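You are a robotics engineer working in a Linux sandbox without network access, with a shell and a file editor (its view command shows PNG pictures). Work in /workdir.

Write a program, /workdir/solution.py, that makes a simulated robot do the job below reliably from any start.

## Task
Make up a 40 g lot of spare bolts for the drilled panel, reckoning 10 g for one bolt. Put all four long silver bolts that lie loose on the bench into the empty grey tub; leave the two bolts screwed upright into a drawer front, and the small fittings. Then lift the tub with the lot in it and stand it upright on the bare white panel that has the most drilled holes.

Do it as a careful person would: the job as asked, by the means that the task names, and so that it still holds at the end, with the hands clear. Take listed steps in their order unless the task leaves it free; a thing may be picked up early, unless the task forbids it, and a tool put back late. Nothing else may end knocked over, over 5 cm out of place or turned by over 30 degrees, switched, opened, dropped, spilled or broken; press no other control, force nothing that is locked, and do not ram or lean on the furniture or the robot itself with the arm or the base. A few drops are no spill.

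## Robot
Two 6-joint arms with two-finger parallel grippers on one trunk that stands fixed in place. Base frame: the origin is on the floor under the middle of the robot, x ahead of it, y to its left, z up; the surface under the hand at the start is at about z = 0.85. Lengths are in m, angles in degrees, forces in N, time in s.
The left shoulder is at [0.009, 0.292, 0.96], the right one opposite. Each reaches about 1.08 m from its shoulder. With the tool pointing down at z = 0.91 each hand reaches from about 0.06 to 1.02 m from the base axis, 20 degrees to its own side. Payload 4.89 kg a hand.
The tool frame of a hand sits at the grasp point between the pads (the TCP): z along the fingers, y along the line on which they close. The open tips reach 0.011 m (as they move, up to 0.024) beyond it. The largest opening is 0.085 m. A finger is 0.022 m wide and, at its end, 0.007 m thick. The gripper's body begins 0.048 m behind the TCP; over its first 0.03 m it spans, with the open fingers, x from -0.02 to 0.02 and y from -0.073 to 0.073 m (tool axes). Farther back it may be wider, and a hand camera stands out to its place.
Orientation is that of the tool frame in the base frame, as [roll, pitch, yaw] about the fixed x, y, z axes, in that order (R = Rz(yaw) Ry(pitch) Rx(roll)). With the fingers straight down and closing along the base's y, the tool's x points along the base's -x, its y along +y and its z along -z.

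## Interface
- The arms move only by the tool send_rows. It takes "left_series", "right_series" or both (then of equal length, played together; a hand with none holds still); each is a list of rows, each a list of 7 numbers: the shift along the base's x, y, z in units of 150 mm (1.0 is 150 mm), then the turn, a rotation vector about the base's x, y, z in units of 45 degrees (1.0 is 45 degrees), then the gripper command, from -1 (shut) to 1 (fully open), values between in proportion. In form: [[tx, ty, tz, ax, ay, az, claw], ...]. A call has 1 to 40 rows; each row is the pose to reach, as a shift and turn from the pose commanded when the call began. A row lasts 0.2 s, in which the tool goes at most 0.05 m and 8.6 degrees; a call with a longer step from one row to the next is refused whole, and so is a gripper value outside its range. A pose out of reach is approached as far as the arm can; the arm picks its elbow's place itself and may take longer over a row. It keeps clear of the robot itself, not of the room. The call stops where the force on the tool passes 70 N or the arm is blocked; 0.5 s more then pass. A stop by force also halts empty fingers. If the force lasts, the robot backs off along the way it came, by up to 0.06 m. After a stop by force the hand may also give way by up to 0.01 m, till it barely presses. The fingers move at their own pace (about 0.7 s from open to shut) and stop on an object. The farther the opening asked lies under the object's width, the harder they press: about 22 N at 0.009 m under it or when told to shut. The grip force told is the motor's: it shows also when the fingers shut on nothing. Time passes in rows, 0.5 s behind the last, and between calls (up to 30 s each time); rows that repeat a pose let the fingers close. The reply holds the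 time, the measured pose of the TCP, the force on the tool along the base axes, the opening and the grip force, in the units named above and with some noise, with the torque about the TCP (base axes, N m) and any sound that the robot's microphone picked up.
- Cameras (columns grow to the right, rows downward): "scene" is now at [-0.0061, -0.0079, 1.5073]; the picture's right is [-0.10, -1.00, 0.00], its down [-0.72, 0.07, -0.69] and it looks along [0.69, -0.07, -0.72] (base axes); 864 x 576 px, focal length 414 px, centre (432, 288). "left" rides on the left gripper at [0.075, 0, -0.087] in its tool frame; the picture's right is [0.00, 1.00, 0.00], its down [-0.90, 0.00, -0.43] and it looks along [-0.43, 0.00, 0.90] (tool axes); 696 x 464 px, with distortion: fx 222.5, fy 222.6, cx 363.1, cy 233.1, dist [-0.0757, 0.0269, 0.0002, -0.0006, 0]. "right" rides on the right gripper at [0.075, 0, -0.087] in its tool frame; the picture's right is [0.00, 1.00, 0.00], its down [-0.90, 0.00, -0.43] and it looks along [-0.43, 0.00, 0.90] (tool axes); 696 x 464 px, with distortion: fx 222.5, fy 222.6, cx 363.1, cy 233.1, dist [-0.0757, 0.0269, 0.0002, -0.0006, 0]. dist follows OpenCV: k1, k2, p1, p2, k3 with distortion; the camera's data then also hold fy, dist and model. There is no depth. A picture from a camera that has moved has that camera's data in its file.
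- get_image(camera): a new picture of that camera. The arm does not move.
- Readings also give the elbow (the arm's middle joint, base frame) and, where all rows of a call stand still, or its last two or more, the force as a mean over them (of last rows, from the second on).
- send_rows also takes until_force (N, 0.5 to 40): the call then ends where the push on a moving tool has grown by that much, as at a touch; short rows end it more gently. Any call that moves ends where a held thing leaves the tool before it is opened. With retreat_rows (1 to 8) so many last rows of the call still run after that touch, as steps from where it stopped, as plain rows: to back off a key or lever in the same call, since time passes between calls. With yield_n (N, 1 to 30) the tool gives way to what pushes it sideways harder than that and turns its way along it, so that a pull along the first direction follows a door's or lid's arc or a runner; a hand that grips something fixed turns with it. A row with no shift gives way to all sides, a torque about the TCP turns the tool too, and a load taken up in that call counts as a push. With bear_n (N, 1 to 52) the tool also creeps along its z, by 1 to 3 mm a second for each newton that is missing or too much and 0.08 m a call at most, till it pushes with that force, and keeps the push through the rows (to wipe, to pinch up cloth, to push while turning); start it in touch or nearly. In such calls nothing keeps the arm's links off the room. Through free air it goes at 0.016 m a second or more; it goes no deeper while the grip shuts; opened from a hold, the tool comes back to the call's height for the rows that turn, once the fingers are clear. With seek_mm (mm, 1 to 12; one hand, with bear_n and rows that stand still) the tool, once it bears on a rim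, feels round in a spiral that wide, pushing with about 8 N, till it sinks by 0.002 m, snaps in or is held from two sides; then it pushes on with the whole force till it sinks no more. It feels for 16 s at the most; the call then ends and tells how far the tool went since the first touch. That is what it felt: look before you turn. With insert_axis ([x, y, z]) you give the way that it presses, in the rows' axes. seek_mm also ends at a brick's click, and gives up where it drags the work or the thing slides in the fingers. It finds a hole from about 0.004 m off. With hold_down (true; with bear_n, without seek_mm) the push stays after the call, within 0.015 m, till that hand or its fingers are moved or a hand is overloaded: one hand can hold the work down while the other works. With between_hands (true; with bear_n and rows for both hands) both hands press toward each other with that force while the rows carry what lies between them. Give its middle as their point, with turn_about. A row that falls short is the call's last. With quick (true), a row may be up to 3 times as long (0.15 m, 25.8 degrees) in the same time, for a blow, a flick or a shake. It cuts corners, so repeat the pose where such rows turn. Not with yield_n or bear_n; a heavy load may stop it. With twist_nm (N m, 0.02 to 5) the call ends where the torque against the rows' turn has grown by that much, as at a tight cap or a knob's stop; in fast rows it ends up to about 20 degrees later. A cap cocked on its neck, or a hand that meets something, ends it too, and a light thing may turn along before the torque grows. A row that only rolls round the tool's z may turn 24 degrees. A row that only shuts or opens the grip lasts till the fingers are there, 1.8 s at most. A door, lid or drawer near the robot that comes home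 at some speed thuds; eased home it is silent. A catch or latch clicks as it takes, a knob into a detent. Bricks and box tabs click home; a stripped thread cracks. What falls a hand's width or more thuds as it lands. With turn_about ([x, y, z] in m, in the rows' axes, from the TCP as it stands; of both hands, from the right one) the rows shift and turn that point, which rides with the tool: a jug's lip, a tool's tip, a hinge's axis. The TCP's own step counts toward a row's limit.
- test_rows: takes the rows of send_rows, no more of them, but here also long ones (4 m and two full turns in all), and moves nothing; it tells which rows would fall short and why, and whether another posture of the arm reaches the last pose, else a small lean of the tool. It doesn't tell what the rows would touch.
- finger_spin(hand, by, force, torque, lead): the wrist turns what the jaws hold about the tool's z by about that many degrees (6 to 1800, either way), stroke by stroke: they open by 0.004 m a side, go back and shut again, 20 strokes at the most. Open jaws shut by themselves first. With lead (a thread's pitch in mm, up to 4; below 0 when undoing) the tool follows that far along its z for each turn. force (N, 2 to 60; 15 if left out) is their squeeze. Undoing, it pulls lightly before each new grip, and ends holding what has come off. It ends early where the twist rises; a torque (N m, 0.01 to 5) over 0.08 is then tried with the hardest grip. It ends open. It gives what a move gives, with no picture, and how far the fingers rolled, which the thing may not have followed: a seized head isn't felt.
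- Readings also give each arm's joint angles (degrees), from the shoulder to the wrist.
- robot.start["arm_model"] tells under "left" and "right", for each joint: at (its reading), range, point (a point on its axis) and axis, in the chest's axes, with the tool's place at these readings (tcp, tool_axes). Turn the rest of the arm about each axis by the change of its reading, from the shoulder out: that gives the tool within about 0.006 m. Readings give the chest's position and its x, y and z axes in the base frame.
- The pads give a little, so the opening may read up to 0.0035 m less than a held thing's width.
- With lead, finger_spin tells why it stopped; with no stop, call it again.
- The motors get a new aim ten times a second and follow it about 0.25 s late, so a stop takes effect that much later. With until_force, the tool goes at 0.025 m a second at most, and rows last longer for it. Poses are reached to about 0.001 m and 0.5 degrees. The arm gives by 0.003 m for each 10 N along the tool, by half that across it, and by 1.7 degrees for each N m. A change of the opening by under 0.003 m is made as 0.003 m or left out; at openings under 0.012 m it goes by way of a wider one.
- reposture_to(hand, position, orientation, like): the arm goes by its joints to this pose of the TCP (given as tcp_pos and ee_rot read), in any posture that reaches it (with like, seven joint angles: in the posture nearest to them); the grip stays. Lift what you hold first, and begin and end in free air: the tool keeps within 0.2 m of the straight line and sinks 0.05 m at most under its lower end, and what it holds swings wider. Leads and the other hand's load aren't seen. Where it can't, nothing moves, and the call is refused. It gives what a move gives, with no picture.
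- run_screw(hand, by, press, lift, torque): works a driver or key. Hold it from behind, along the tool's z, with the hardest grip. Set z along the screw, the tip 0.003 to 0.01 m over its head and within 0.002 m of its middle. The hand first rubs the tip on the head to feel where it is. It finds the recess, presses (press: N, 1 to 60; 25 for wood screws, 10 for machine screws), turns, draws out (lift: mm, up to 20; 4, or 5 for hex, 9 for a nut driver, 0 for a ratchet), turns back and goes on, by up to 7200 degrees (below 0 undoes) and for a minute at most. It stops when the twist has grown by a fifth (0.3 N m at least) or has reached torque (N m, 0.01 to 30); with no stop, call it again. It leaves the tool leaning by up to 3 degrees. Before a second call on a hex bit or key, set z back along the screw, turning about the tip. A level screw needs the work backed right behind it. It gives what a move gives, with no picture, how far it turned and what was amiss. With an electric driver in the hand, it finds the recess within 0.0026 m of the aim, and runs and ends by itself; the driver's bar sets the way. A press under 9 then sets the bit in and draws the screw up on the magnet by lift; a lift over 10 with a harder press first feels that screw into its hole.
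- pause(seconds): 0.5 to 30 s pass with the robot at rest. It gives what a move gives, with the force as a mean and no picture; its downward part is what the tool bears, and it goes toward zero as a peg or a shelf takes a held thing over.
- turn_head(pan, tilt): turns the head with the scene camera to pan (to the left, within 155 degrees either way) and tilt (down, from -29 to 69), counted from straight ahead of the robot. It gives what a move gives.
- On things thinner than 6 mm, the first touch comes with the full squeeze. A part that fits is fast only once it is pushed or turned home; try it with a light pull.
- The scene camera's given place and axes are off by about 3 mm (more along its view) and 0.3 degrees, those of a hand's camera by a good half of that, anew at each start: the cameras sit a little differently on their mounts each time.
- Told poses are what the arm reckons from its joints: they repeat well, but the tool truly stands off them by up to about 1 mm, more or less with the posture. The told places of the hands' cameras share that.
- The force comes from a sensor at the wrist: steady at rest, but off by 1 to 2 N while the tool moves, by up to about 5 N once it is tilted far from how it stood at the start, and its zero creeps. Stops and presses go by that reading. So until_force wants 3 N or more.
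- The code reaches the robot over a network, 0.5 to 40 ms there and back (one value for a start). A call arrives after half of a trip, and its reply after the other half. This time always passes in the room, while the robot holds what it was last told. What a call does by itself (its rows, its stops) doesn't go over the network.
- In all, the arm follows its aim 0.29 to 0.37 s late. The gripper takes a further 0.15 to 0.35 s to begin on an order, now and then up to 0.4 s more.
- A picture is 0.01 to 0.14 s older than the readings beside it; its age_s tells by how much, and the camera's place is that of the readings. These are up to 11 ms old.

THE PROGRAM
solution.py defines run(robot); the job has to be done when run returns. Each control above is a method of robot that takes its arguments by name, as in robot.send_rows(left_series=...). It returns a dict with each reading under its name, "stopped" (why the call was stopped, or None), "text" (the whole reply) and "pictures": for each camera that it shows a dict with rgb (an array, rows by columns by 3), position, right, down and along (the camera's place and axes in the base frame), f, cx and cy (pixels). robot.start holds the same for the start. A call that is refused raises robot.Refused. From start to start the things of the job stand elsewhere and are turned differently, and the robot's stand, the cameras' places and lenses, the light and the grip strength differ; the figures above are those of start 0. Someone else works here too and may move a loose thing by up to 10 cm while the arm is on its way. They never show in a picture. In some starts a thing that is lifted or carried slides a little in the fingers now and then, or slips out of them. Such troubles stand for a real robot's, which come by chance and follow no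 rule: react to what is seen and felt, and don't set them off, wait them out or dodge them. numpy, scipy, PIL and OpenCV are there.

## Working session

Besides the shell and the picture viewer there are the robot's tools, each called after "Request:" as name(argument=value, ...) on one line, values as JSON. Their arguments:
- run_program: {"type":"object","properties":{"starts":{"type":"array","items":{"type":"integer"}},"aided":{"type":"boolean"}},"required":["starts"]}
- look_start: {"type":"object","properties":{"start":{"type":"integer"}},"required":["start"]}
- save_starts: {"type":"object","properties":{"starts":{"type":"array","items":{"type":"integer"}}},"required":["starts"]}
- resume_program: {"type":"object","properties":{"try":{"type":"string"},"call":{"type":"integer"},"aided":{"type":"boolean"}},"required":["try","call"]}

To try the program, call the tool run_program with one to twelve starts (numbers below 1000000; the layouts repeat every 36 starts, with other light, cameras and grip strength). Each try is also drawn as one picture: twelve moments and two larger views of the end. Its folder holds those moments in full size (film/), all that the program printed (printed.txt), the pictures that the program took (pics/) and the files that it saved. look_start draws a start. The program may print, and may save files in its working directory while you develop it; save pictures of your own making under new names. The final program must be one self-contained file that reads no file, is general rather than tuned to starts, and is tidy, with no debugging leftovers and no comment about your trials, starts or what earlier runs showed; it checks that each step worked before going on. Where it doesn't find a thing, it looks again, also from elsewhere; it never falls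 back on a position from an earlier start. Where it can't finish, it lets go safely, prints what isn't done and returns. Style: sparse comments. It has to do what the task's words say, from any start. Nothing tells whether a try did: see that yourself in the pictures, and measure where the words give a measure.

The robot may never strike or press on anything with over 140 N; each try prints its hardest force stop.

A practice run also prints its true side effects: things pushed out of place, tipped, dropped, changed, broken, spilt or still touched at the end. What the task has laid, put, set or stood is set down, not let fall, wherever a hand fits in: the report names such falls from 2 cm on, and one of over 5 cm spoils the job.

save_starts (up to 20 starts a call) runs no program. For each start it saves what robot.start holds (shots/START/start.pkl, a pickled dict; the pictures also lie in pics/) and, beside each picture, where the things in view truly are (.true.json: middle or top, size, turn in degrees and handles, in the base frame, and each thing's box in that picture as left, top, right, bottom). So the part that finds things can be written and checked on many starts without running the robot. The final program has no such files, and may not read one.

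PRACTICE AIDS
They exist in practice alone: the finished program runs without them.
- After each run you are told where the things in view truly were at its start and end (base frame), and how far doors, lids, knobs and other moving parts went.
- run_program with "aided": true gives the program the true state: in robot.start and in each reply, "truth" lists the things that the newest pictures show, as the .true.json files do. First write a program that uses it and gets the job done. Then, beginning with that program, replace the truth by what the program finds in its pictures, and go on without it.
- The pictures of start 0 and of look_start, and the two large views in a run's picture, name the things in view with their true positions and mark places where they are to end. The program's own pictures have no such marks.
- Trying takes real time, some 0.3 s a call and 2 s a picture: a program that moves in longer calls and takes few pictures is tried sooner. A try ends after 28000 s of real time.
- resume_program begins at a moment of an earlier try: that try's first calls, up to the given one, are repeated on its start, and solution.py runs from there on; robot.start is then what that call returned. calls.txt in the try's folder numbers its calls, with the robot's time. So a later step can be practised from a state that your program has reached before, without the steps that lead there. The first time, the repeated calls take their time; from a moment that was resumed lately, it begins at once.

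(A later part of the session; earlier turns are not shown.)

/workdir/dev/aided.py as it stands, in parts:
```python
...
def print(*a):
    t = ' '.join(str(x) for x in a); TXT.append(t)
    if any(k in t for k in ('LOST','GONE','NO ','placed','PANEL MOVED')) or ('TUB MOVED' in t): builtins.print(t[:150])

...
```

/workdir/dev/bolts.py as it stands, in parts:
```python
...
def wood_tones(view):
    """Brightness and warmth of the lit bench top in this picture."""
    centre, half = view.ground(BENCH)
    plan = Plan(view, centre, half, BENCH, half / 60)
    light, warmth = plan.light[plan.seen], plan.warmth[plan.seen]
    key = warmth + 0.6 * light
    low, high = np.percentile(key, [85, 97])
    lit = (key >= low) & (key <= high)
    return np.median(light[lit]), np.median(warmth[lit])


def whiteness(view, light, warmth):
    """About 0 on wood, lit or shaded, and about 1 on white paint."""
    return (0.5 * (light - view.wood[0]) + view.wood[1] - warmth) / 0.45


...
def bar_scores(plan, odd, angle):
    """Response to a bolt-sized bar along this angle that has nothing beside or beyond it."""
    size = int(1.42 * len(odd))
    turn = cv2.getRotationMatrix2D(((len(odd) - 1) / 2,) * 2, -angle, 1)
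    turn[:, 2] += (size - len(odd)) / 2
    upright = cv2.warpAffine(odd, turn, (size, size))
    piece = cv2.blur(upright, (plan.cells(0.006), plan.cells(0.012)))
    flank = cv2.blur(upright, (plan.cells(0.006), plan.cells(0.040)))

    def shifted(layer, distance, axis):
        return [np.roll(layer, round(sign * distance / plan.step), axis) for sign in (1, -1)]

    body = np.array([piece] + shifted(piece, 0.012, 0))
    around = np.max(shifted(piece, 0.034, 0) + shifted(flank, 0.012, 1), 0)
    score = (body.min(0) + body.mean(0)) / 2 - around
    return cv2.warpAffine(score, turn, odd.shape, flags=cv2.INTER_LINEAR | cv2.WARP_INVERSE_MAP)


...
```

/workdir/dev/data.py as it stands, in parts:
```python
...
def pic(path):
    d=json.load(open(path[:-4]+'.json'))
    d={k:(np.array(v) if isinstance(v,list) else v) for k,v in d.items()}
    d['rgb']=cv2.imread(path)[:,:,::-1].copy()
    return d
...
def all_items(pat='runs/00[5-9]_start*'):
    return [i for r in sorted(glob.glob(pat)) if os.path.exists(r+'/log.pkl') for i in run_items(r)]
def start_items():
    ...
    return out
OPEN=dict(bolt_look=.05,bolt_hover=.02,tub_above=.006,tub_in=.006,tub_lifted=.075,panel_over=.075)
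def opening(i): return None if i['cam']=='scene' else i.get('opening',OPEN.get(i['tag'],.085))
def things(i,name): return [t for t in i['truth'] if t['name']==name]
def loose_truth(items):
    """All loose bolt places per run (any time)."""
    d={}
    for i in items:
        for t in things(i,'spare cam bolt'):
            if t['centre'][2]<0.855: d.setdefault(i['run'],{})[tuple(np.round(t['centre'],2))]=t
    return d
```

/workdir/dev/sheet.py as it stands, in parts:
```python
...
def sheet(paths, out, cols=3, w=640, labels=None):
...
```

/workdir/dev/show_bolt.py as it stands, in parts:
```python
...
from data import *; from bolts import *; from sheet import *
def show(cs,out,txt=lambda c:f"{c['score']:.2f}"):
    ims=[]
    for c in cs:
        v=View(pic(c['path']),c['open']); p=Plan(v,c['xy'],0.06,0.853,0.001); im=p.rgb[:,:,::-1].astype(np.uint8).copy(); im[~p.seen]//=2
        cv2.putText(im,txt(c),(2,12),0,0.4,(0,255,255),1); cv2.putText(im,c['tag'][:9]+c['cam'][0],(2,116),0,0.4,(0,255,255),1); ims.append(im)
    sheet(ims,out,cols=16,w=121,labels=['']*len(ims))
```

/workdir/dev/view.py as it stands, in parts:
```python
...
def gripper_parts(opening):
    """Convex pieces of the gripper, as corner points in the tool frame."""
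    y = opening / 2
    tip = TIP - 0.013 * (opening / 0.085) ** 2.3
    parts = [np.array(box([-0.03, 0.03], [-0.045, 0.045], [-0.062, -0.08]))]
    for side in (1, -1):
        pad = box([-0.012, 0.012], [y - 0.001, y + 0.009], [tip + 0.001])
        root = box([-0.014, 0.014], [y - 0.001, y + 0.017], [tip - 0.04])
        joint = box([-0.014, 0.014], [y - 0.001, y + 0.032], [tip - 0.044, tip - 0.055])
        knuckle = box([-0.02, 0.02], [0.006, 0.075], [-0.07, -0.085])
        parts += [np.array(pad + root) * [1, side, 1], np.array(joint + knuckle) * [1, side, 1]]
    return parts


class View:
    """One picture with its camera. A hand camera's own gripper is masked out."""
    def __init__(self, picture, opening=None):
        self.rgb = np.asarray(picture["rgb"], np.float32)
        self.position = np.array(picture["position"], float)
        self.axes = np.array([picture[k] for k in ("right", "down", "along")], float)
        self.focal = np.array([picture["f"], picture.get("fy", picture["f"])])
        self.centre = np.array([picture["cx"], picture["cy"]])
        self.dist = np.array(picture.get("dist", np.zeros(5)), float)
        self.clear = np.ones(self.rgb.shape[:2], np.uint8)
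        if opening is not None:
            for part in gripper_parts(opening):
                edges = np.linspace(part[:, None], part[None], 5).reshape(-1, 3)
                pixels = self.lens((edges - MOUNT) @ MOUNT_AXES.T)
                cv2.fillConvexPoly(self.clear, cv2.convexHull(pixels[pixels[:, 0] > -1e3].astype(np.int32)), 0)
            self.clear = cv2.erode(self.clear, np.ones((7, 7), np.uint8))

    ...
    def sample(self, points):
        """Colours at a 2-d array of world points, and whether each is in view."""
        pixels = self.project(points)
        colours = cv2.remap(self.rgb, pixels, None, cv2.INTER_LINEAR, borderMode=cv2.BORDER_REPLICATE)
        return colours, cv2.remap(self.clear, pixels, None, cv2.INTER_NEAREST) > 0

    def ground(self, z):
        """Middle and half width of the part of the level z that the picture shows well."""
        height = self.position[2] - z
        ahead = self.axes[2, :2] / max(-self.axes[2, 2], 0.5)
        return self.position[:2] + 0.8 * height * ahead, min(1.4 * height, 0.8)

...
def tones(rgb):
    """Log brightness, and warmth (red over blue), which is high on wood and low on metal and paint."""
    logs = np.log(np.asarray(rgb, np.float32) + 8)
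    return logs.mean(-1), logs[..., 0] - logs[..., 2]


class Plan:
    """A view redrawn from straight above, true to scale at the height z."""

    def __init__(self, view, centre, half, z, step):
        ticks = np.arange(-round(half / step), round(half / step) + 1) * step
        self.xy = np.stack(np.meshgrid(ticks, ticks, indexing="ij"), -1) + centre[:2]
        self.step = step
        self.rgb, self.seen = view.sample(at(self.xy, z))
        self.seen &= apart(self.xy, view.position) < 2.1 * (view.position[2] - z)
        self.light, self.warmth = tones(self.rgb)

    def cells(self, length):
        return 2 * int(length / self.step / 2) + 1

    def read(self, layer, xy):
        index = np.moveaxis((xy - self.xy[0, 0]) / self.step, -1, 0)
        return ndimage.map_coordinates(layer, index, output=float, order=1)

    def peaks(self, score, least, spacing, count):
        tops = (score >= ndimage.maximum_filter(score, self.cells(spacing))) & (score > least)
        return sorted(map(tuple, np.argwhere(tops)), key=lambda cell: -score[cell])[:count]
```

View /workdir/dev/s1.png

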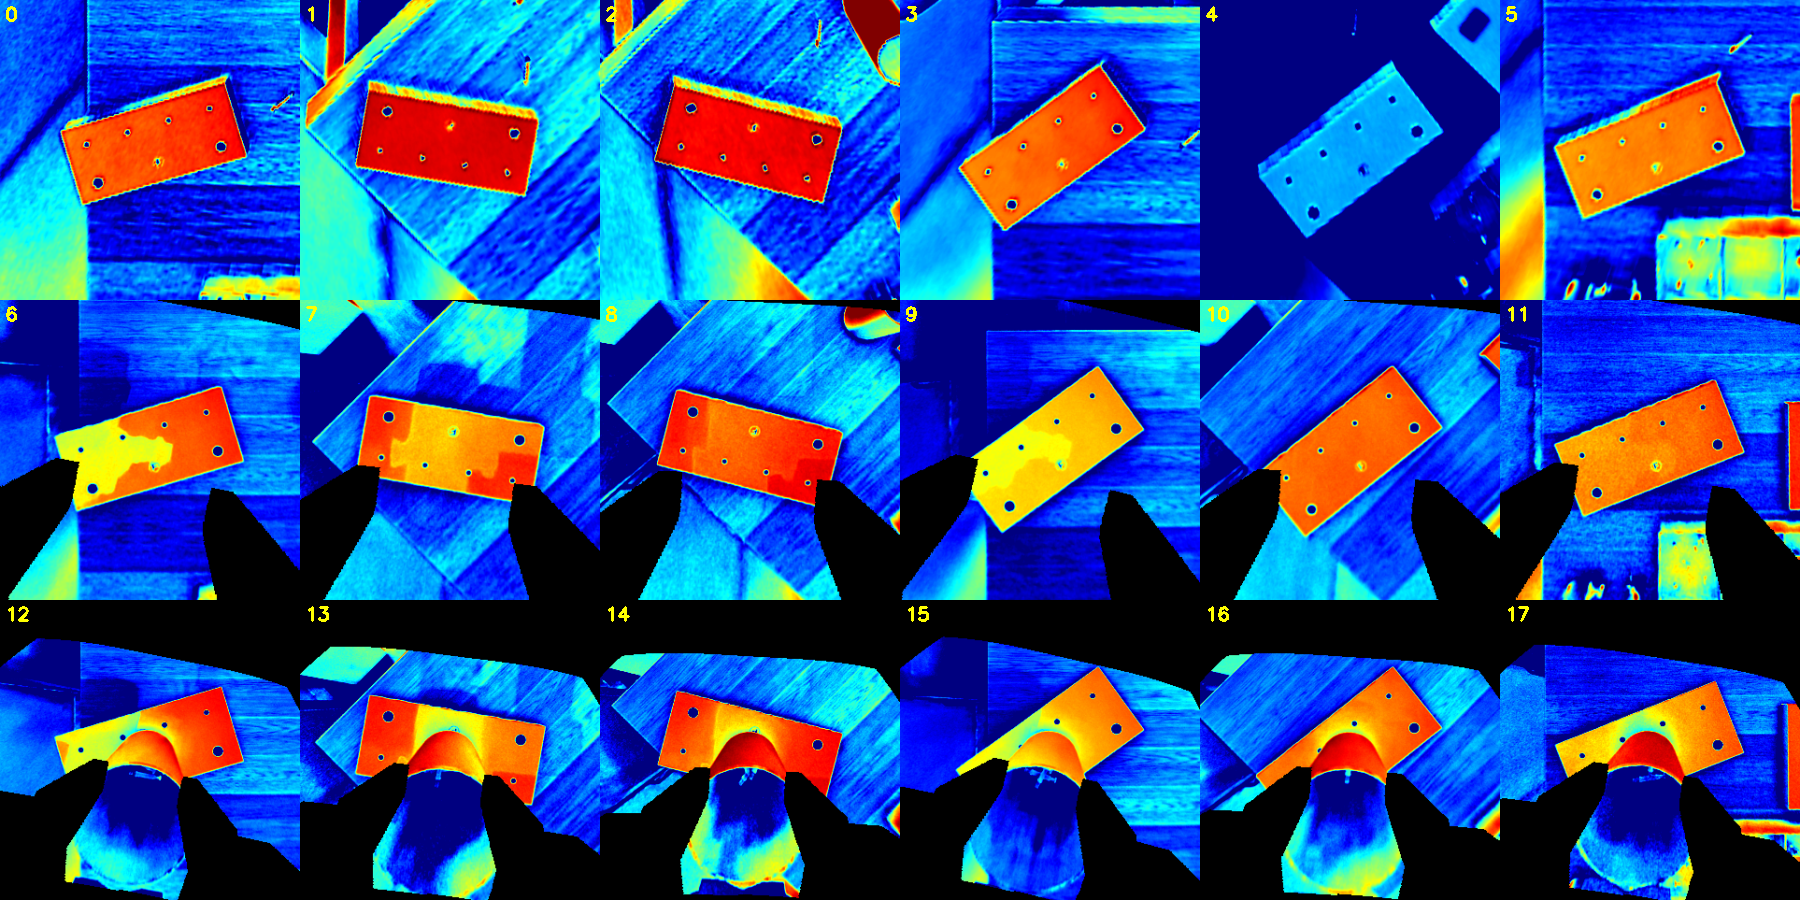

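```bash
cd /workdir; sed -i 's/key = warmth + 0.6 \* light/key = warmth + 0.3 * light/' dev/bolts.py; python3 - <<'E'
import sys,collections; sys.path.insert(0,'dev')
from data import *; from panel import *; from sheet import *
it=all_items()
ims=[]
for i in [i for i in it if i['tag']=='tub_count'][:32]:
    v=View(pic(i['path']),opening(i)); t=things(i,'glue tub')[0]
    p=Plan(v,np.array(t['centre']),0.045,0.858,0.0005); ims.append(np.clip(p.rgb[:,:,::-1]*1.4,0,255).astype(np.uint8))
sheet(ims,'dev/s1.png',cols=8,w=180,labels=['']*len(ims))
ims=[]
st=start_items()
for i in [i for i in it if i['tag']=='parked']+[i for i in st if i['cam']=='scene'][10:20]+[i for i in it if i['tag']=='survey'][::5]+[i for i in st if i['cam']!='scene'][::7]:
    v=View(pic(i['path']),opening(i)); v.wood=wood_tones(v)
    p=Plan(v,np.array([0.6,0.1]),0.9,0.85,0.008)
    wood=p.seen&(np.abs(p.light-v.wood[0])<0.35)&(np.abs(p.warmth-v.wood[1])<0.14)
    im=p.rgb[:,:,::-1].astype(np.uint8)*p.seen[...,None].astype(np.uint8); im[wood]=(0,200,0); ims.append(im[::-1,::-1].copy())
sheet(ims,'dev/s2.png',cols=8,w=227,labels=['']*len(ims))
E
```

```text
(no output)
```

View /workdir/dev/s1.png

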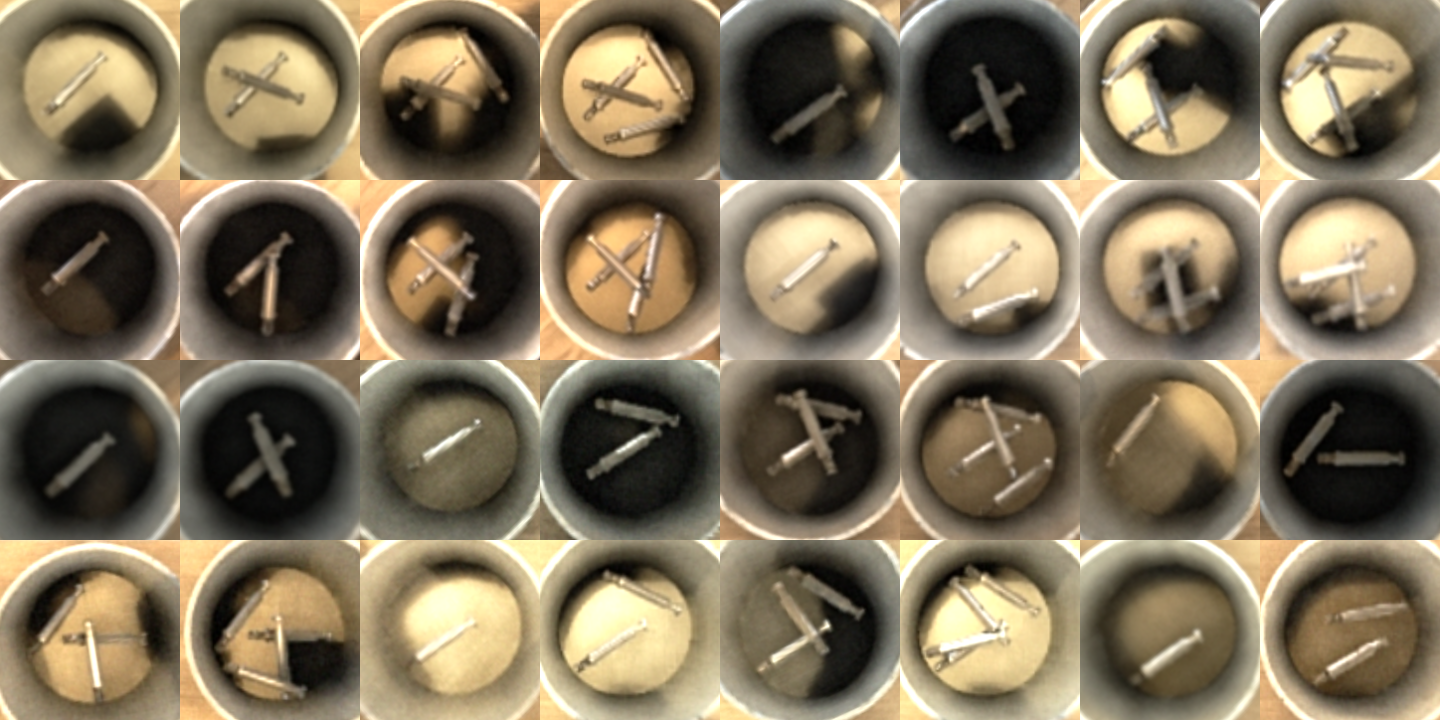

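View /workdir/dev/s2.png

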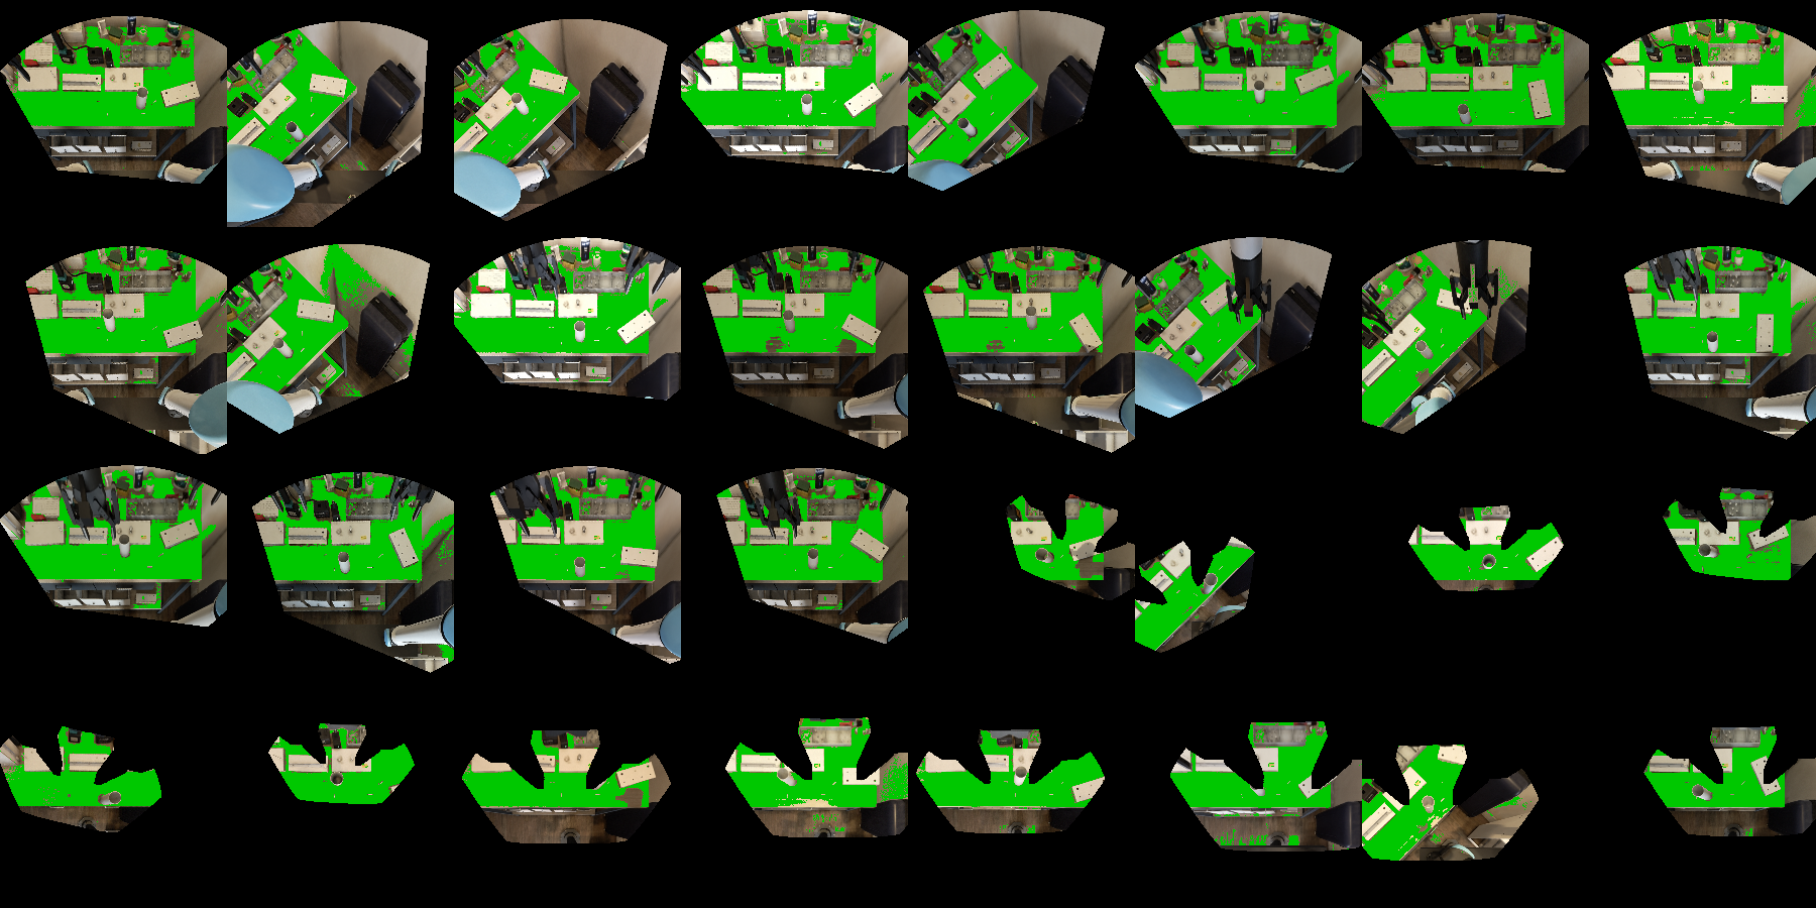

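```bash
cd /workdir; cat > dev/main.py <<'E'
"""Put the four loose bolts into the grey tub, then stand the tub on the panel with the most holes.

Hand poses are (position, yaw, tilt). At yaw 0 and tilt 0 the fingers point down and the
hand camera is on the robot's side; a positive tilt leans the hand so that the camera is on top.
"""
from dataclasses import dataclass, field
from itertools import product

import cv2
import numpy as np
from scipy import ndimage, optimize
from scipy.spatial.transform import Rotation

LOT = 4
BENCH = 0.85
BOLT_LENGTH, BOLT_DIA = 0.043, 0.006
TUB_R, TUB_H, RIM_R = 0.038, 0.085, 0.037
PANEL_HALF, PANEL_TOP = np.array([0.14, 0.0625]), BENCH + 0.015

OPEN = 0.085
TIP = 0.024  # shut fingertips beyond the TCP
MOUNT = np.array([0.075, 0, -0.087])
MOUNT_AXES = np.array([[0, 1, 0], [-0.9026, 0, -0.4305], [-0.4305, 0, 0.9026]])

TRAVEL = 1.01
STANDOFF = 0.075
BOLT_OPENING, RELEASE_OPENING = 0.02, 0.011
RELEASE_DEPTH = 0.019  # TCP under the rim; any deeper and the finger links meet it
TUB_GRIP_HEIGHT, TUB_LIFT = 0.061, 0.042


class Unfinished(Exception):
    pass


# ---------------------------------------------------------------- geometry

def wrap(angle):
    return (angle + 180) % 360 - 180


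def unit(angle):
    a = np.radians(angle)
    return np.stack([np.cos(a), np.sin(a)], -1)


def frame(angle):
    return unit(np.array([angle, angle + 90]))


def heading(v):
    return np.degrees(np.arctan2(v[1], v[0]))


def at(xy, z):
    xy = np.asarray(xy, float)[..., :2]
    return np.concatenate([xy, np.full(xy.shape[:-1] + (1,), z)], -1)


def apart(a, b):
    return np.linalg.norm(np.asarray(a)[..., :2] - np.asarray(b)[..., :2], axis=-1)


def lattice(xs, ys):
    return np.stack(np.meshgrid(xs, ys, indexing="ij"), -1)


def tool(yaw, tilt=0):
    return Rotation.from_euler("ZY", [yaw, 180 + tilt], degrees=True).as_matrix()


def tip_reach(opening):
    return TIP - 0.013 * (opening / OPEN) ** 2.3


def gripper_parts(opening):
    """Convex pieces of the gripper, as corner points in the tool frame."""
    y, tip = opening / 2, tip_reach(opening)
    pad = [*product([-0.012, 0.012], [y - 0.001, y + 0.009], [tip + 0.001]),
           *product([-0.014, 0.014], [y - 0.001, y + 0.017], [tip - 0.04])]
    links = [*product([-0.014, 0.014], [y - 0.001, y + 0.032], [tip - 0.044, tip - 0.055]),
             *product([-0.02, 0.02], [0.006, 0.075], [-0.07, -0.085])]
    body = [*product([-0.03, 0.03], [-0.045, 0.045], [-0.062, -0.08])]
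    return [np.array(body)] + [np.array(part) * [1, side, 1] for part in (pad, links) for side in (1, -1)]


def hand_envelope(opening):
    """Points that fill the hand's outline, in the tool frame."""
    back, y = np.arange(0, 0.171, 0.005), opening / 2
    wide = np.interp(back, [0, 0.035, 0.05, 0.085, 0.11, 0.12], [y + 0.008, y + 0.014, y + 0.034, 0.07, 0.07, 0.045])
    deep = np.interp(back, [0.04, 0.05, 0.085, 0.09], [0.011, 0.02, 0.02, 0.038])
    share = lattice(np.linspace(-1, 1, 5), np.linspace(-1, 1, 9)).reshape(-1, 2)
    return np.vstack([at(share * [d, w], TIP - b) for b, d, w in zip(back, deep, wide)])


# ---------------------------------------------------------------- pictures

def tones(rgb):
    """Log brightness, and warmth (red over blue), which is high on wood and low on metal and paint."""
    logs = np.log(np.asarray(rgb, np.float32) + 8)
    return logs.mean(-1), logs[..., 0] - logs[..., 2]


class View:
    """One picture with its camera. Given the finger opening, the hand's own gripper is masked out."""

    def __init__(self, picture, opening=None):
        self.rgb = np.asarray(picture["rgb"], np.float32)
        self.position = np.array(picture["position"], float)
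        self.axes = np.array([picture[key] for key in ("right", "down", "along")], float)
        self.focal = np.array([picture["f"], picture.get("fy", picture["f"])])
        self.centre = np.array([picture["cx"], picture["cy"]]) - 0.5
        self.dist = np.array(picture.get("dist", np.zeros(5)), float)
        self.clear = np.ones(self.rgb.shape[:2], np.uint8)
        if opening is not None:
            for part in gripper_parts(opening):
                self.hide(self.on_hand(np.linspace(part[:, None], part[None], 5)), 3)
        self.wood = self.wood_tones()

    def lens(self, local):
        depth = np.maximum(local[..., 2], 1e-3)
        x, y = local[..., 0] / depth, local[..., 1] / depth
        k1, k2, p1, p2, k3 = self.dist
        r2 = x * x + y * y
        gain = 1 + r2 * (k1 + r2 * (k2 + r2 * k3))
        u = x * gain + 2 * p1 * x * y + p2 * (r2 + 2 * x * x)
        v = y * gain + p1 * (r2 + 2 * y * y) + 2 * p2 * x * y
        pixels = np.stack([u, v], -1) * self.focal + self.centre
        pixels[(local[..., 2] < 1e-3) | (r2 > 9)] = -1e4
        return pixels.astype(np.float32)

    def project(self, points):
        return self.lens((points - self.position) @ self.axes.T)

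    def on_hand(self, points):
        return self.lens((points - MOUNT) @ MOUNT_AXES.T)

    def hide(self, pixels, margin):
        pixels = pixels[pixels[..., 0] > -1e4]
        if len(pixels) > 2:
            hull = cv2.convexHull(np.round(pixels).astype(np.int32))
            cv2.fillConvexPoly(self.clear, hull, 0)
            cv2.polylines(self.clear, [hull], True, 0, 2 * margin)

    def hide_tub(self, xy, foot):
        ring = xy + (TUB_R + 0.003) * unit(np.arange(0, 360, 10))
        self.hide(self.project(np.array([at(ring, z) for z in foot + np.linspace(0, TUB_H, 4)])), 2)

    def sample(self, points):
        """Colours at a 2-d array of world points, and whether each is in view."""
        pixels = self.project(points)
        colours = cv2.remap(self.rgb, pixels, None, cv2.INTER_LINEAR, borderMode=cv2.BORDER_REPLICATE)
        return colours, cv2.remap(self.clear, pixels, None, cv2.INTER_NEAREST) > 0

    def shows(self, xy, z, radius):
        return self.sample(at(xy + radius * unit(np.arange(0, 360, 20))[None], z))[1].all()

    def ground(self, z):
        """Middle and half width of the part of the level z that the picture shows well."""
        height = self.position[2] - z
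        ahead = self.axes[2, :2] / max(-self.axes[2, 2], 0.5)
        return self.position[:2] + 0.8 * height * ahead, float(np.clip(1.4 * height, 0.2, 0.8))

    def grain(self, xy, z):
        """Width of one pixel at this place."""
        return np.linalg.norm(at(xy, z) - self.position) / self.focal[0]

    def wood_tones(self):
        centre, half = self.ground(BENCH)
        plan = Plan(self, centre, half, BENCH, half / 60)
        light, warmth = plan.light[plan.seen], plan.warmth[plan.seen]
        key = warmth + 0.3 * light
        low, high = np.percentile(key, [85, 97])
        lit = (key >= low) & (key <= high)
        return np.median(light[lit]), np.median(warmth[lit])

    def whiteness(self, light, warmth):
        """About 0 on wood, lit or shaded, and about 1 on white paint."""
        return (0.5 * (light - self.wood[0]) + self.wood[1] - warmth) / 0.45

    def side_offset(self, opening):
        """How far a hand camera sits right of its told place, from the mirror symmetry of the fingers."""
        patch = lattice(opening / 2 + np.arange(-0.012, 0.02, 0.0005),
                        tip_reach(opening) + np.arange(-0.03, 0.003, 0.001))

        def edges(side, shift):
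            points = np.insert(patch * [side, 1] - [shift, 0], 0, 0.011, axis=-1)
            light = tones(cv2.remap(self.rgb, self.on_hand(points), None, cv2.INTER_LINEAR))[0]
            return np.tanh(ndimage.gaussian_filter(light, 1, order=(1, 0)) / 0.1)

        return max(np.arange(-0.006, 0.006, 0.0002), key=lambda shift: (edges(1, shift) * edges(-1, shift)).sum())


class Plan:
    """A view redrawn from straight above, true to scale at the height z."""

    def __init__(self, view, centre, half, z, step):
        ticks = np.arange(-round(half / step), round(half / step) + 1) * step
        self.xy, self.step = lattice(ticks, ticks) + centre[:2], step
        self.rgb, self.seen = view.sample(at(self.xy, z))
        self.seen &= apart(self.xy, view.position) < 2.1 * (view.position[2] - z)
        self.light, self.warmth = tones(self.rgb)

    def cells(self, length):
        return 2 * int(length / self.step / 2) + 1

    def read(self, layer, xy):
        index = np.moveaxis((xy - self.xy[0, 0]) / self.step, -1, 0)
        return ndimage.map_coordinates(layer, index, output=float, order=1)

    def peaks(self, score, least, spacing):
        tops = (score >= ndimage.maximum_filter(score, self.cells(spacing))) & (score > least)
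        return sorted(map(tuple, np.argwhere(tops)), key=lambda cell: -score[cell])


# ---------------------------------------------------------------- finding the tub

def fit_rim(view, guess, z):
    """Middle and radius of the bright rim near a guess, or None if there is no clean circle."""
    rays, pitch = unit(np.arange(0, 360, 5)), 0.0004
    circle, grain = np.array([*guess, RIM_R]), view.grain(guess, z)
    inset = round(max(0.003, 1.8 * grain) / pitch)
    for span in (0.007, 0.004):
        radii = circle[2] + np.arange(-span - inset * pitch, span + inset * pitch, pitch)
        rings = circle[:2] + rays[:, None] * radii[:, None]
        colours, seen = view.sample(at(rings, z))
        light = ndimage.gaussian_filter(tones(colours)[0], (0.5, 1))
        middle = light[:, inset:-inset]
        rise = middle - light[:, :-2 * inset]
        index = (rise + 0.5 * np.minimum(middle - light[:, 2 * inset:], rise)).argmax(1)
        rows = np.arange(len(rays))
        seen = seen[:, inset:-inset].all(1)
        points = rings[rows, index + inset][seen & (rise[rows, index] > 0.06)]
        if len(points) < 26:
            return None
        fit = optimize.least_squares(lambda c: apart(points, c) - c[2], circle, loss="cauchy", f_scale=0.0006)
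        circle = fit.x
    on_circle = np.abs(fit.fun) < max(0.0012, 0.5 * grain)
    return circle if on_circle.sum() > 0.78 * seen.sum() else None


def find_tub(view, feet):
    """Place of the upright tub and the one of these levels that it stands on, or None."""
    found = []
    for foot in feet:
        z = foot + TUB_H
        centre, half = view.ground(z)
        plan = Plan(view, centre, half, z, float(np.clip(half / 200, 0.001, 0.002)))
        inset = max(0.004, 2 * view.grain(centre, z))
        light = cv2.GaussianBlur(plan.light, (0, 0), 0.001 / plan.step)
        score, count = np.zeros_like(light), np.zeros_like(light)
        for ray in unit(np.arange(0, 360, 10)):
            outer, inner = (tuple(-np.round(ray * r / plan.step).astype(int)) for r in (RIM_R, RIM_R - inset))
            seen = np.roll(plan.seen, outer, (0, 1)) & np.roll(plan.seen, inner, (0, 1))
            score += seen * np.tanh((np.roll(light, outer, (0, 1)) - np.roll(light, inner, (0, 1))) / 0.12)
            count += seen
        score /= np.maximum(count, 20)
        for cell in plan.peaks(score, 0.6, 0.03)[:5]:
            circle = fit_rim(view, plan.xy[cell], z)
            if circle is None or abs(circle[2] - RIM_R) > 0.003:
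                continue
            wall = circle[:2] + 0.029 * unit(np.arange(0, 360, 10))
            wall = wall[plan.read(plan.seen, wall) > 0.5]
            if len(wall) > 10 and np.median(plan.read(plan.warmth, wall)) < view.wood[1] - 0.06:
                found.append((abs(circle[2] - RIM_R) - 0.005 * score[cell], circle[:2], foot))
    return min(found, key=lambda tub: tub[0])[1:] if found else None


def tub_floor(view, xy, foot):
    """Fine detail on the floor of the tub."""
    plan = Plan(view, xy, 0.034, foot + 0.008, 0.001)
    detail = cv2.GaussianBlur(plan.light, (0, 0), 1) - ndimage.median_filter(plan.light, 19)
    return detail * (apart(plan.xy, xy) < 0.031)


# ---------------------------------------------------------------- finding the bolts

@dataclass(eq=False)
class Bolt:
    xy: np.ndarray
    angle: float
    score: float
    eye: np.ndarray
    grain: float
    sightings: int = 1
    edges: np.ndarray = field(default_factory=lambda: np.zeros((0, 2)))  # panels close by


def oddness(plan):
    """How much each cell stands out, as bare metal does, from the ground round it; and that ground's tones."""
    ground = tones(cv2.medianBlur(plan.rgb.astype(np.uint8), plan.cells(0.024)))
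    odd = np.hypot((plan.light - ground[0]) / 0.25, np.maximum(ground[1] - plan.warmth, 0) / 0.15)
    return np.tanh(odd) * plan.seen, ground


def bar_score(plan, odd, angle):
    """Response to a bolt-sized bar along this angle that has nothing beside or beyond it."""
    size = int(1.42 * len(odd))
    turn = cv2.getRotationMatrix2D(((len(odd) - 1) / 2,) * 2, -angle, 1)
    turn[:, 2] += (size - len(odd)) / 2
    upright = cv2.warpAffine(odd, turn, (size, size))
    piece = cv2.blur(upright, (plan.cells(0.006), plan.cells(0.012)))
    flank = cv2.blur(upright, (plan.cells(0.006), plan.cells(0.04)))

    def pair(layer, distance, axis):
        return [np.roll(layer, round(side * distance / plan.step), axis) for side in (1, -1)]

    body = np.array([piece] + pair(piece, 0.012, 0))
    score = (body.min(0) + body.mean(0)) / 2 - np.max(pair(piece, 0.034, 0) + pair(flank, 0.012, 1), 0)
    return cv2.warpAffine(score, turn, odd.shape, flags=cv2.INTER_LINEAR | cv2.WARP_INVERSE_MAP)


def measure_bolt(view, bolt):
    """Refine a bolt's place and direction. False if it isn't wholly in view or not of a bolt's size."""
    plan = Plan(view, bolt.xy, 0.055, BENCH + BOLT_DIA / 2, 0.00075)
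    odd, ground = oddness(plan)
    along, across = np.arange(-0.036, 0.0361, 0.001), np.arange(-0.012, 0.0121, 0.001)
    core = np.abs(across) < 0.0035

    def strip(xy, angle):
        return plan.read(odd, xy + lattice(along, across) @ frame(angle))

    def contrast(change):
        values = strip(bolt.xy + change[0] * unit(bolt.angle + 90), bolt.angle + change[1])[np.abs(along) < 0.019]
        return values[:, core].mean() - 0.5 * values[:, np.abs(across) > 0.0065].mean()

    shift, turn = max(product(np.arange(-0.003, 0.0031, 0.0005), range(-15, 16, 2)), key=contrast)
    xy, angle = bolt.xy + shift * unit(bolt.angle + 90), bolt.angle + turn
    profile = strip(xy, angle)[:, core].mean(1)
    total = np.cumsum(profile - 0.5 * np.median(profile[np.abs(along) < 0.015]))
    first, last = max(product(range(len(along) // 2), range(len(along) // 2, len(along))),
                      key=lambda ends: total[ends[1]] - total[ends[0]])
    bolt.xy, bolt.angle = xy + unit(angle) * (along[first] + along[last] + 0.001) / 2, angle
    white = plan.seen & (view.whiteness(*ground) > 0.55)
    bolt.edges = plan.xy[::3, ::3][white[::3, ::3]]
    length = along[last] - along[first]
    ends = bolt.xy + np.outer([-0.5, 0, 0.5], BOLT_LENGTH * unit(angle))
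    return plan.read(plan.seen, ends).min() > 0.5 and abs(length - BOLT_LENGTH) < 0.008 + 3 * bolt.grain


def find_bolts(view):
    """Bolt-shaped things that lie alone on the wood."""
    z = BENCH + BOLT_DIA / 2
    centre, half = view.ground(z)
    plan = Plan(view, centre, half, z, float(np.clip(half / 250, 0.001, 0.002)))
    odd, _ = oddness(plan)
    white = view.whiteness(plan.light, plan.warmth)
    angles = np.arange(0, 180, 12)
    scores = np.array([bar_score(plan, odd, angle) for angle in angles])
    best, bolts = scores.max(0), []
    for cell in plan.peaks(best, 0.28, 0.04):
        xy, angle = plan.xy[cell], angles[scores[:, cell[0], cell[1]].argmax()]
        ring = xy + (unit(np.arange(0, 360, 10)) * [0.033, 0.015]) @ frame(angle)
        ring = ring[plan.read(plan.seen, ring) > 0.5]
        if len(ring) < 20:
            continue
        low, high = np.percentile(plan.read(white, ring), [25, 75])
        on_wood = high < 0.35 and high - low < 0.55 and np.percentile(plan.read(plan.light, ring), 20) > view.wood[0] - 1.1
        bolt = Bolt(xy, angle, best[cell], view.position, view.grain(xy, z))
        if on_wood and plan.read(odd, ring).mean() < 0.27 and measure_bolt(view, bolt):
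            bolts.append(bolt)
    return bolts


# ---------------------------------------------------------------- finding the panel

@dataclass(eq=False)
class Panel:
    xy: np.ndarray
    angle: float
    holes: int

    def bears(self, xy, margin):
        return (np.abs((xy - self.xy) @ frame(self.angle).T) <= PANEL_HALF - margin).all(-1)


def find_holes(view, centre, half):
    """Dark round spots with clean white paint all round them."""
    plan = Plan(view, centre, half, PANEL_TOP, 0.002)
    white = view.whiteness(plan.light, plan.warmth)
    disc = cv2.getStructuringElement(cv2.MORPH_ELLIPSE, (plan.cells(0.028),) * 2)
    depth = cv2.morphologyEx(cv2.GaussianBlur(plan.light, (0, 0), 0.6), cv2.MORPH_BLACKHAT, disc) * plan.seen
    holes, reach = [], 12
    for row, column in plan.peaks(depth, 0.35, 0.03):
        if min(row, column) < reach or max(row, column) >= len(depth) - reach:
            continue
        window = np.s_[row - reach:row + reach + 1, column - reach:column + reach + 1]
        labels = ndimage.label(depth[window] > 0.5 * depth[row, column])[0]
        spot = plan.xy[window][labels == labels[reach, reach]]
        radius = apart(spot, spot.mean(0)).max() + plan.step / 2
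        ring = spot.mean(0) + (radius + 0.005) * unit(np.arange(0, 360, 15))
        if (radius < 0.011 and len(spot) * plan.step ** 2 > 0.45 * np.pi * radius ** 2
                and plan.read(plan.seen, ring).mean() > 0.9
                and np.percentile(plan.read(white, ring), 10) > 0.35
                and np.percentile(plan.read(depth, ring), 90) < 0.2 * depth[row, column]):
            holes.append(spot.mean(0))
    return np.reshape(holes, (-1, 2))


def find_panel(view, near=None):
    """The white panel with the most holes, in the whole picture or close to where one was."""
    centre, half = view.ground(PANEL_TOP) if near is None else (near.xy, 0.3)
    holes = find_holes(view, centre, half)
    if len(holes) == 0:
        return None
    plan = Plan(view, centre, half, PANEL_TOP, 0.004)
    white = np.clip((view.whiteness(plan.light, plan.warmth) - 0.45) / 0.2, -1, 1).astype(np.float32) * plan.seen
    marks = np.zeros_like(white)
    marks[tuple(np.round((holes - plan.xy[0, 0]) / plan.step).astype(int).T)] = 1
    ticks = np.arange(-45, 46) * plan.step
    best, panel = 0.25, None
    for angle in range(0, 180, 3):
        depth = (PANEL_HALF - np.abs(lattice(ticks, ticks) @ frame(angle).T)).min(-1).astype(np.float32)
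        border = np.clip(depth / 0.002, -1, 1) * (np.abs(depth) < 0.016)
        inside = (depth > 0.008).astype(np.float32)
        outline, bare, count = (cv2.filter2D(layer, -1, kernel, borderType=cv2.BORDER_CONSTANT) for layer, kernel in (
            (white, border / np.abs(border).sum()), (np.minimum(white, 0), inside / inside.sum()), (marks, inside)))
        score = (outline + 4 * bare + 0.1 * count) * (count > 0.5) * (bare > -0.08) * (outline > 0.15)
        if near is not None:
            score *= apart(plan.xy, near.xy) < 0.14
        cell = np.unravel_index(score.argmax(), score.shape)
        if score[cell] > best:
            best, panel = score[cell], Panel(plan.xy[cell], angle, round(float(count[cell])))
    return panel
E
cat > dev/ev_all.py <<'E'
import sys,time,collections; sys.path.insert(0,'dev')
from data import *; from main import *
from multiprocessing import Pool
cv2.setNumThreads(1)
it=all_items()+start_items()
last={}
for i in it:
    for n in ('glue tub','drilled panel'):
        t=things(i,n)
        if t: last[n]=t[0]
        i[n]=last[n]; i[n+'?']=bool(t)
LT=loose_truth(it)
def f(i):
    t0=time.process_time()
    v=View(pic(i['path']),opening(i)); T=i['glue tub']; foot=T['foot_top_z'][0]; txy=np.array(T['centre'][:2])
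    r=dict(path=i['path'],tag=i['tag'],cam=i['cam'],open=opening(i),run=i['run'])
    if i['tag'] not in ('panel_over','tub_lifted'):
        tub=find_tub(v,(BENCH,PANEL_TOP) if v.position[2]<1.16 else (foot,))
        r['tub']=None if tub is None else (apart(tub[0],txy),tub[1]-foot,tub[0])
        r['tubvis']=v.sample(at(txy+unit(np.arange(0,360,10))[None]*0.037,foot+TUB_H))[1].mean()
    v.hide_tub(txy,foot); t1=time.process_time()
    if i['tag'] not in ('panel_over','tub_lifted','tub_in','tub_around'):
        r['bolts']=[]
        for b in find_bolts(v):
            d,t=min([(apart(b.xy,t['centre']),t) for t in LT[i['run']].values()],key=lambda a:a[0])
            e=(b.xy-t['centre'][:2])@frame(t['yaw']+90).T
            r['bolts'].append(dict(xy=b.xy,score=b.score,d=d,e=e,da=wrap(2*(b.angle-t['yaw']-90))/2,grain=b.grain,**{k:r[k] for k in('path','tag','cam','open')}))
        r['missed']=[dict(xy=np.array(t['centre'][:2]),score=0,**{k:r[k] for k in('path','tag','cam','open')}) for t in things(i,'spare cam bolt') if t['centre'][2]<0.855 and v.shows(np.array(t['centre'][:2]),0.853,0.022) and apart(t['centre'],v.position)<2*(v.position[2]-.85) and not any(apart(b['xy'],t['centre'])<0.014 for b in r['bolts'])]
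    t2=time.process_time()
    P=i['drilled panel']
    if i['tag'] in ('panel_over','parked','start','survey','panel_look','done'):
        near=Panel(np.array(P['centre'][:2])+[0.03,-0.04],0,6) if i['tag'] in('panel_over','done','panel_look') else None
        p=find_panel(v,near)
        r['panel']=None if p is None else (np.round((p.xy-P['centre'][:2])@frame(P['yaw']).T*1000),wrap(2*(p.angle-P['yaw']))/2,p.holes)
    r['t']=(t1-t0,t2-t1,time.process_time()-t2)
    return r
if __name__=='__main__':
    with Pool(2) as p: R=p.map(f,it)
    pickle.dump(R,open('dev/all.pkl','wb'))
E
cat > dev/rep_all.py <<'E'
import sys,collections; sys.path.insert(0,'dev')
from data import *; from main import *; from sheet import *
def show(cs,out,txt=lambda c:f"{c['score']:.2f}"):
    ims=[]
    for c in cs:
        v=View(pic(c['path']),c['open']); p=Plan(v,c['xy'],0.06,0.853,0.001); im=p.rgb[:,:,::-1].astype(np.uint8).copy(); im[~p.seen]//=2
        cv2.putText(im,txt(c),(2,12),0,0.4,(0,255,255),1); cv2.putText(im,c['tag'][:9]+c['cam'][0],(2,116),0,0.4,(0,255,255),1); ims.append(im)
    sheet(ims,out,cols=16,w=121,labels=['']*len(ims))
if __name__=='__main__':
    R=pickle.load(open('dev/all.pkl','rb')); np.set_printoptions(precision=3,suppress=True,linewidth=170)
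    print('time max',np.max([r['t'] for r in R],0))
    print('tub wrong',[(r['path'],r['tag'],np.round(r['tub'][:2],3)) for r in R if r.get('tub') and (r['tub'][0]>0.01 or abs(r['tub'][1])>0.005)])
    print('tub missed',collections.Counter((r['tag'],r['cam'][0],round(r['tubvis'],1)) for r in R if 'tub' in r and r['tub'] is None and r['tubvis']>0.45))
    B=[b for r in R for b in r.get('bolts',[])]; M=[b for r in R for b in r.get('missed',[])]
    for tag in ('parked','start','survey','bolt_look','bolt_hover'):
        P=[b for b in B if b['tag']==tag and b['d']<0.014 and (b['grain']<0.0012 or 'bolt' not in tag)]
        print(tag,len(P),'missed',sum(m['tag']==tag for m in M),'false',sum(b['tag']==tag and b['d']>=0.014 for b in B),'err50/max',np.percentile([[*np.abs(b['e'])*1000,abs(b['da'])] for b in P],[50,100],axis=0).ravel(),'minscore',min(b['score'] for b in P))
    N=sorted([b for b in B if b['d']>=0.014],key=lambda b:-b['score'])
    show(N[:48]+M[:48],'dev/s1.png')
    d=collections.defaultdict(list)
    for r in R:
        if 'panel' in r:
            p=r['panel']; k=(r['tag'],r['cam']=='scene')
            d[k].append('-' if p is None else (f'{p[2]}' if np.abs(p[0]).max()<=12 and abs(p[1])<6 else f'X{p[2]}({p[0][0]:.0f},{p[0][1]:.0f},{p[1]:.0f})'))
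    for k,v in d.items(): print(k,' '.join(v))
E
python3 dev/ev_all.py; python3 dev/rep_all.py
```

```text
time max [0.475 2.99  2.818]
tub wrong [('runs/005_start0/pics/144_scene.png', 'done', array([0.012, 0.   ])), ('runs/005_start4/pics/136_scene.png', 'done', array([0.013, 0.   ])), ('runs/006_start8/pics/093_left.png', 'bolt_hover', array([0.318, 0.   ]))]
tub missed Counter({('tub_around', 'r', np.float64(0.7)): 4, ('tub_around', 'l', np.float64(0.7)): 3, ('bolt_look', 'l', np.float64(0.6)): 2})
parked 40 missed 0 false 96 err50/max [2.973 3.313 1.    7.743 8.8   4.   ] minscore 0.4210959
start 210 missed 7 false 412 err50/max [2.087 1.691 1.    7.634 8.346 7.   ] minscore 0.2891526
survey 88 missed 3 false 122 err50/max [ 1.534  0.982  1.    10.206  6.324 12.   ] minscore 0.35966754
bolt_look 34 missed 4 false 80 err50/max [1.027 0.741 1.    4.118 2.218 4.   ] minscore 0.4361826
bolt_hover 45 missed 2 false 50 err50/max [1.112 0.652 1.    3.532 2.975 7.   ] minscore 0.57254225
('parked', True) 7 X7(5,-14,1) 7 7 6 6 7 7 6 7
('survey', False) 4 7 X2(717,-307,-17) 6 X1(-561,-496,52) X1(-553,-500,55) 6 7 X1(-495,-612,59) 7 - X1(564,-587,-36) 5 - - 5 4 X2(659,-249,-22) 3 X2(-283,-640,78) X2(-291,-662,78) 1 X2(-781,98,0) - 5 - - 5 X2(-533,-560,54) X2(-532,-557,54)
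('panel_look', False) 7 6 6 7 6 7 6 6 7 7
('panel_over', False) 3 4 3 3 2 4 2 3 3 3
('panel_over', True) 5 X3(8,-21,1) X4(4,-17,2) 4 6 4 4 4 4 4
('done', False) 4 4 4 3 2 4 2 4 4 3
('done', True) 3 X4(8,-21,1) X4(4,-17,2) 3 4 3 3 4 3 4
('start', True) 7 7 7 5 X1(-392,-206,55) 6 7 7 7 6 7 7 7 X2(703,77,7) X1(-459,-664,60) 6 7 7 7 7
('start', False) 3 3 X2(-487,-604,59) 3 7 5 X1(-760,92,0) 4 X2(-557,-503,55) 4 3 7 4 3 X1(684,-411,-17) 6 X1(-533,-561,54) 3 5 3 X1(546,-572,-36) 2 X1(747,226,29) 6 X2(-556,-531,58) 7 X2(724,74,7) X2(-7,16,-2) X1(-463,-658,60) 4 7 7 X1(655,-251,-25) 4 X1(382,635,66) 5 4 6 X2(680,381,34) 3
```

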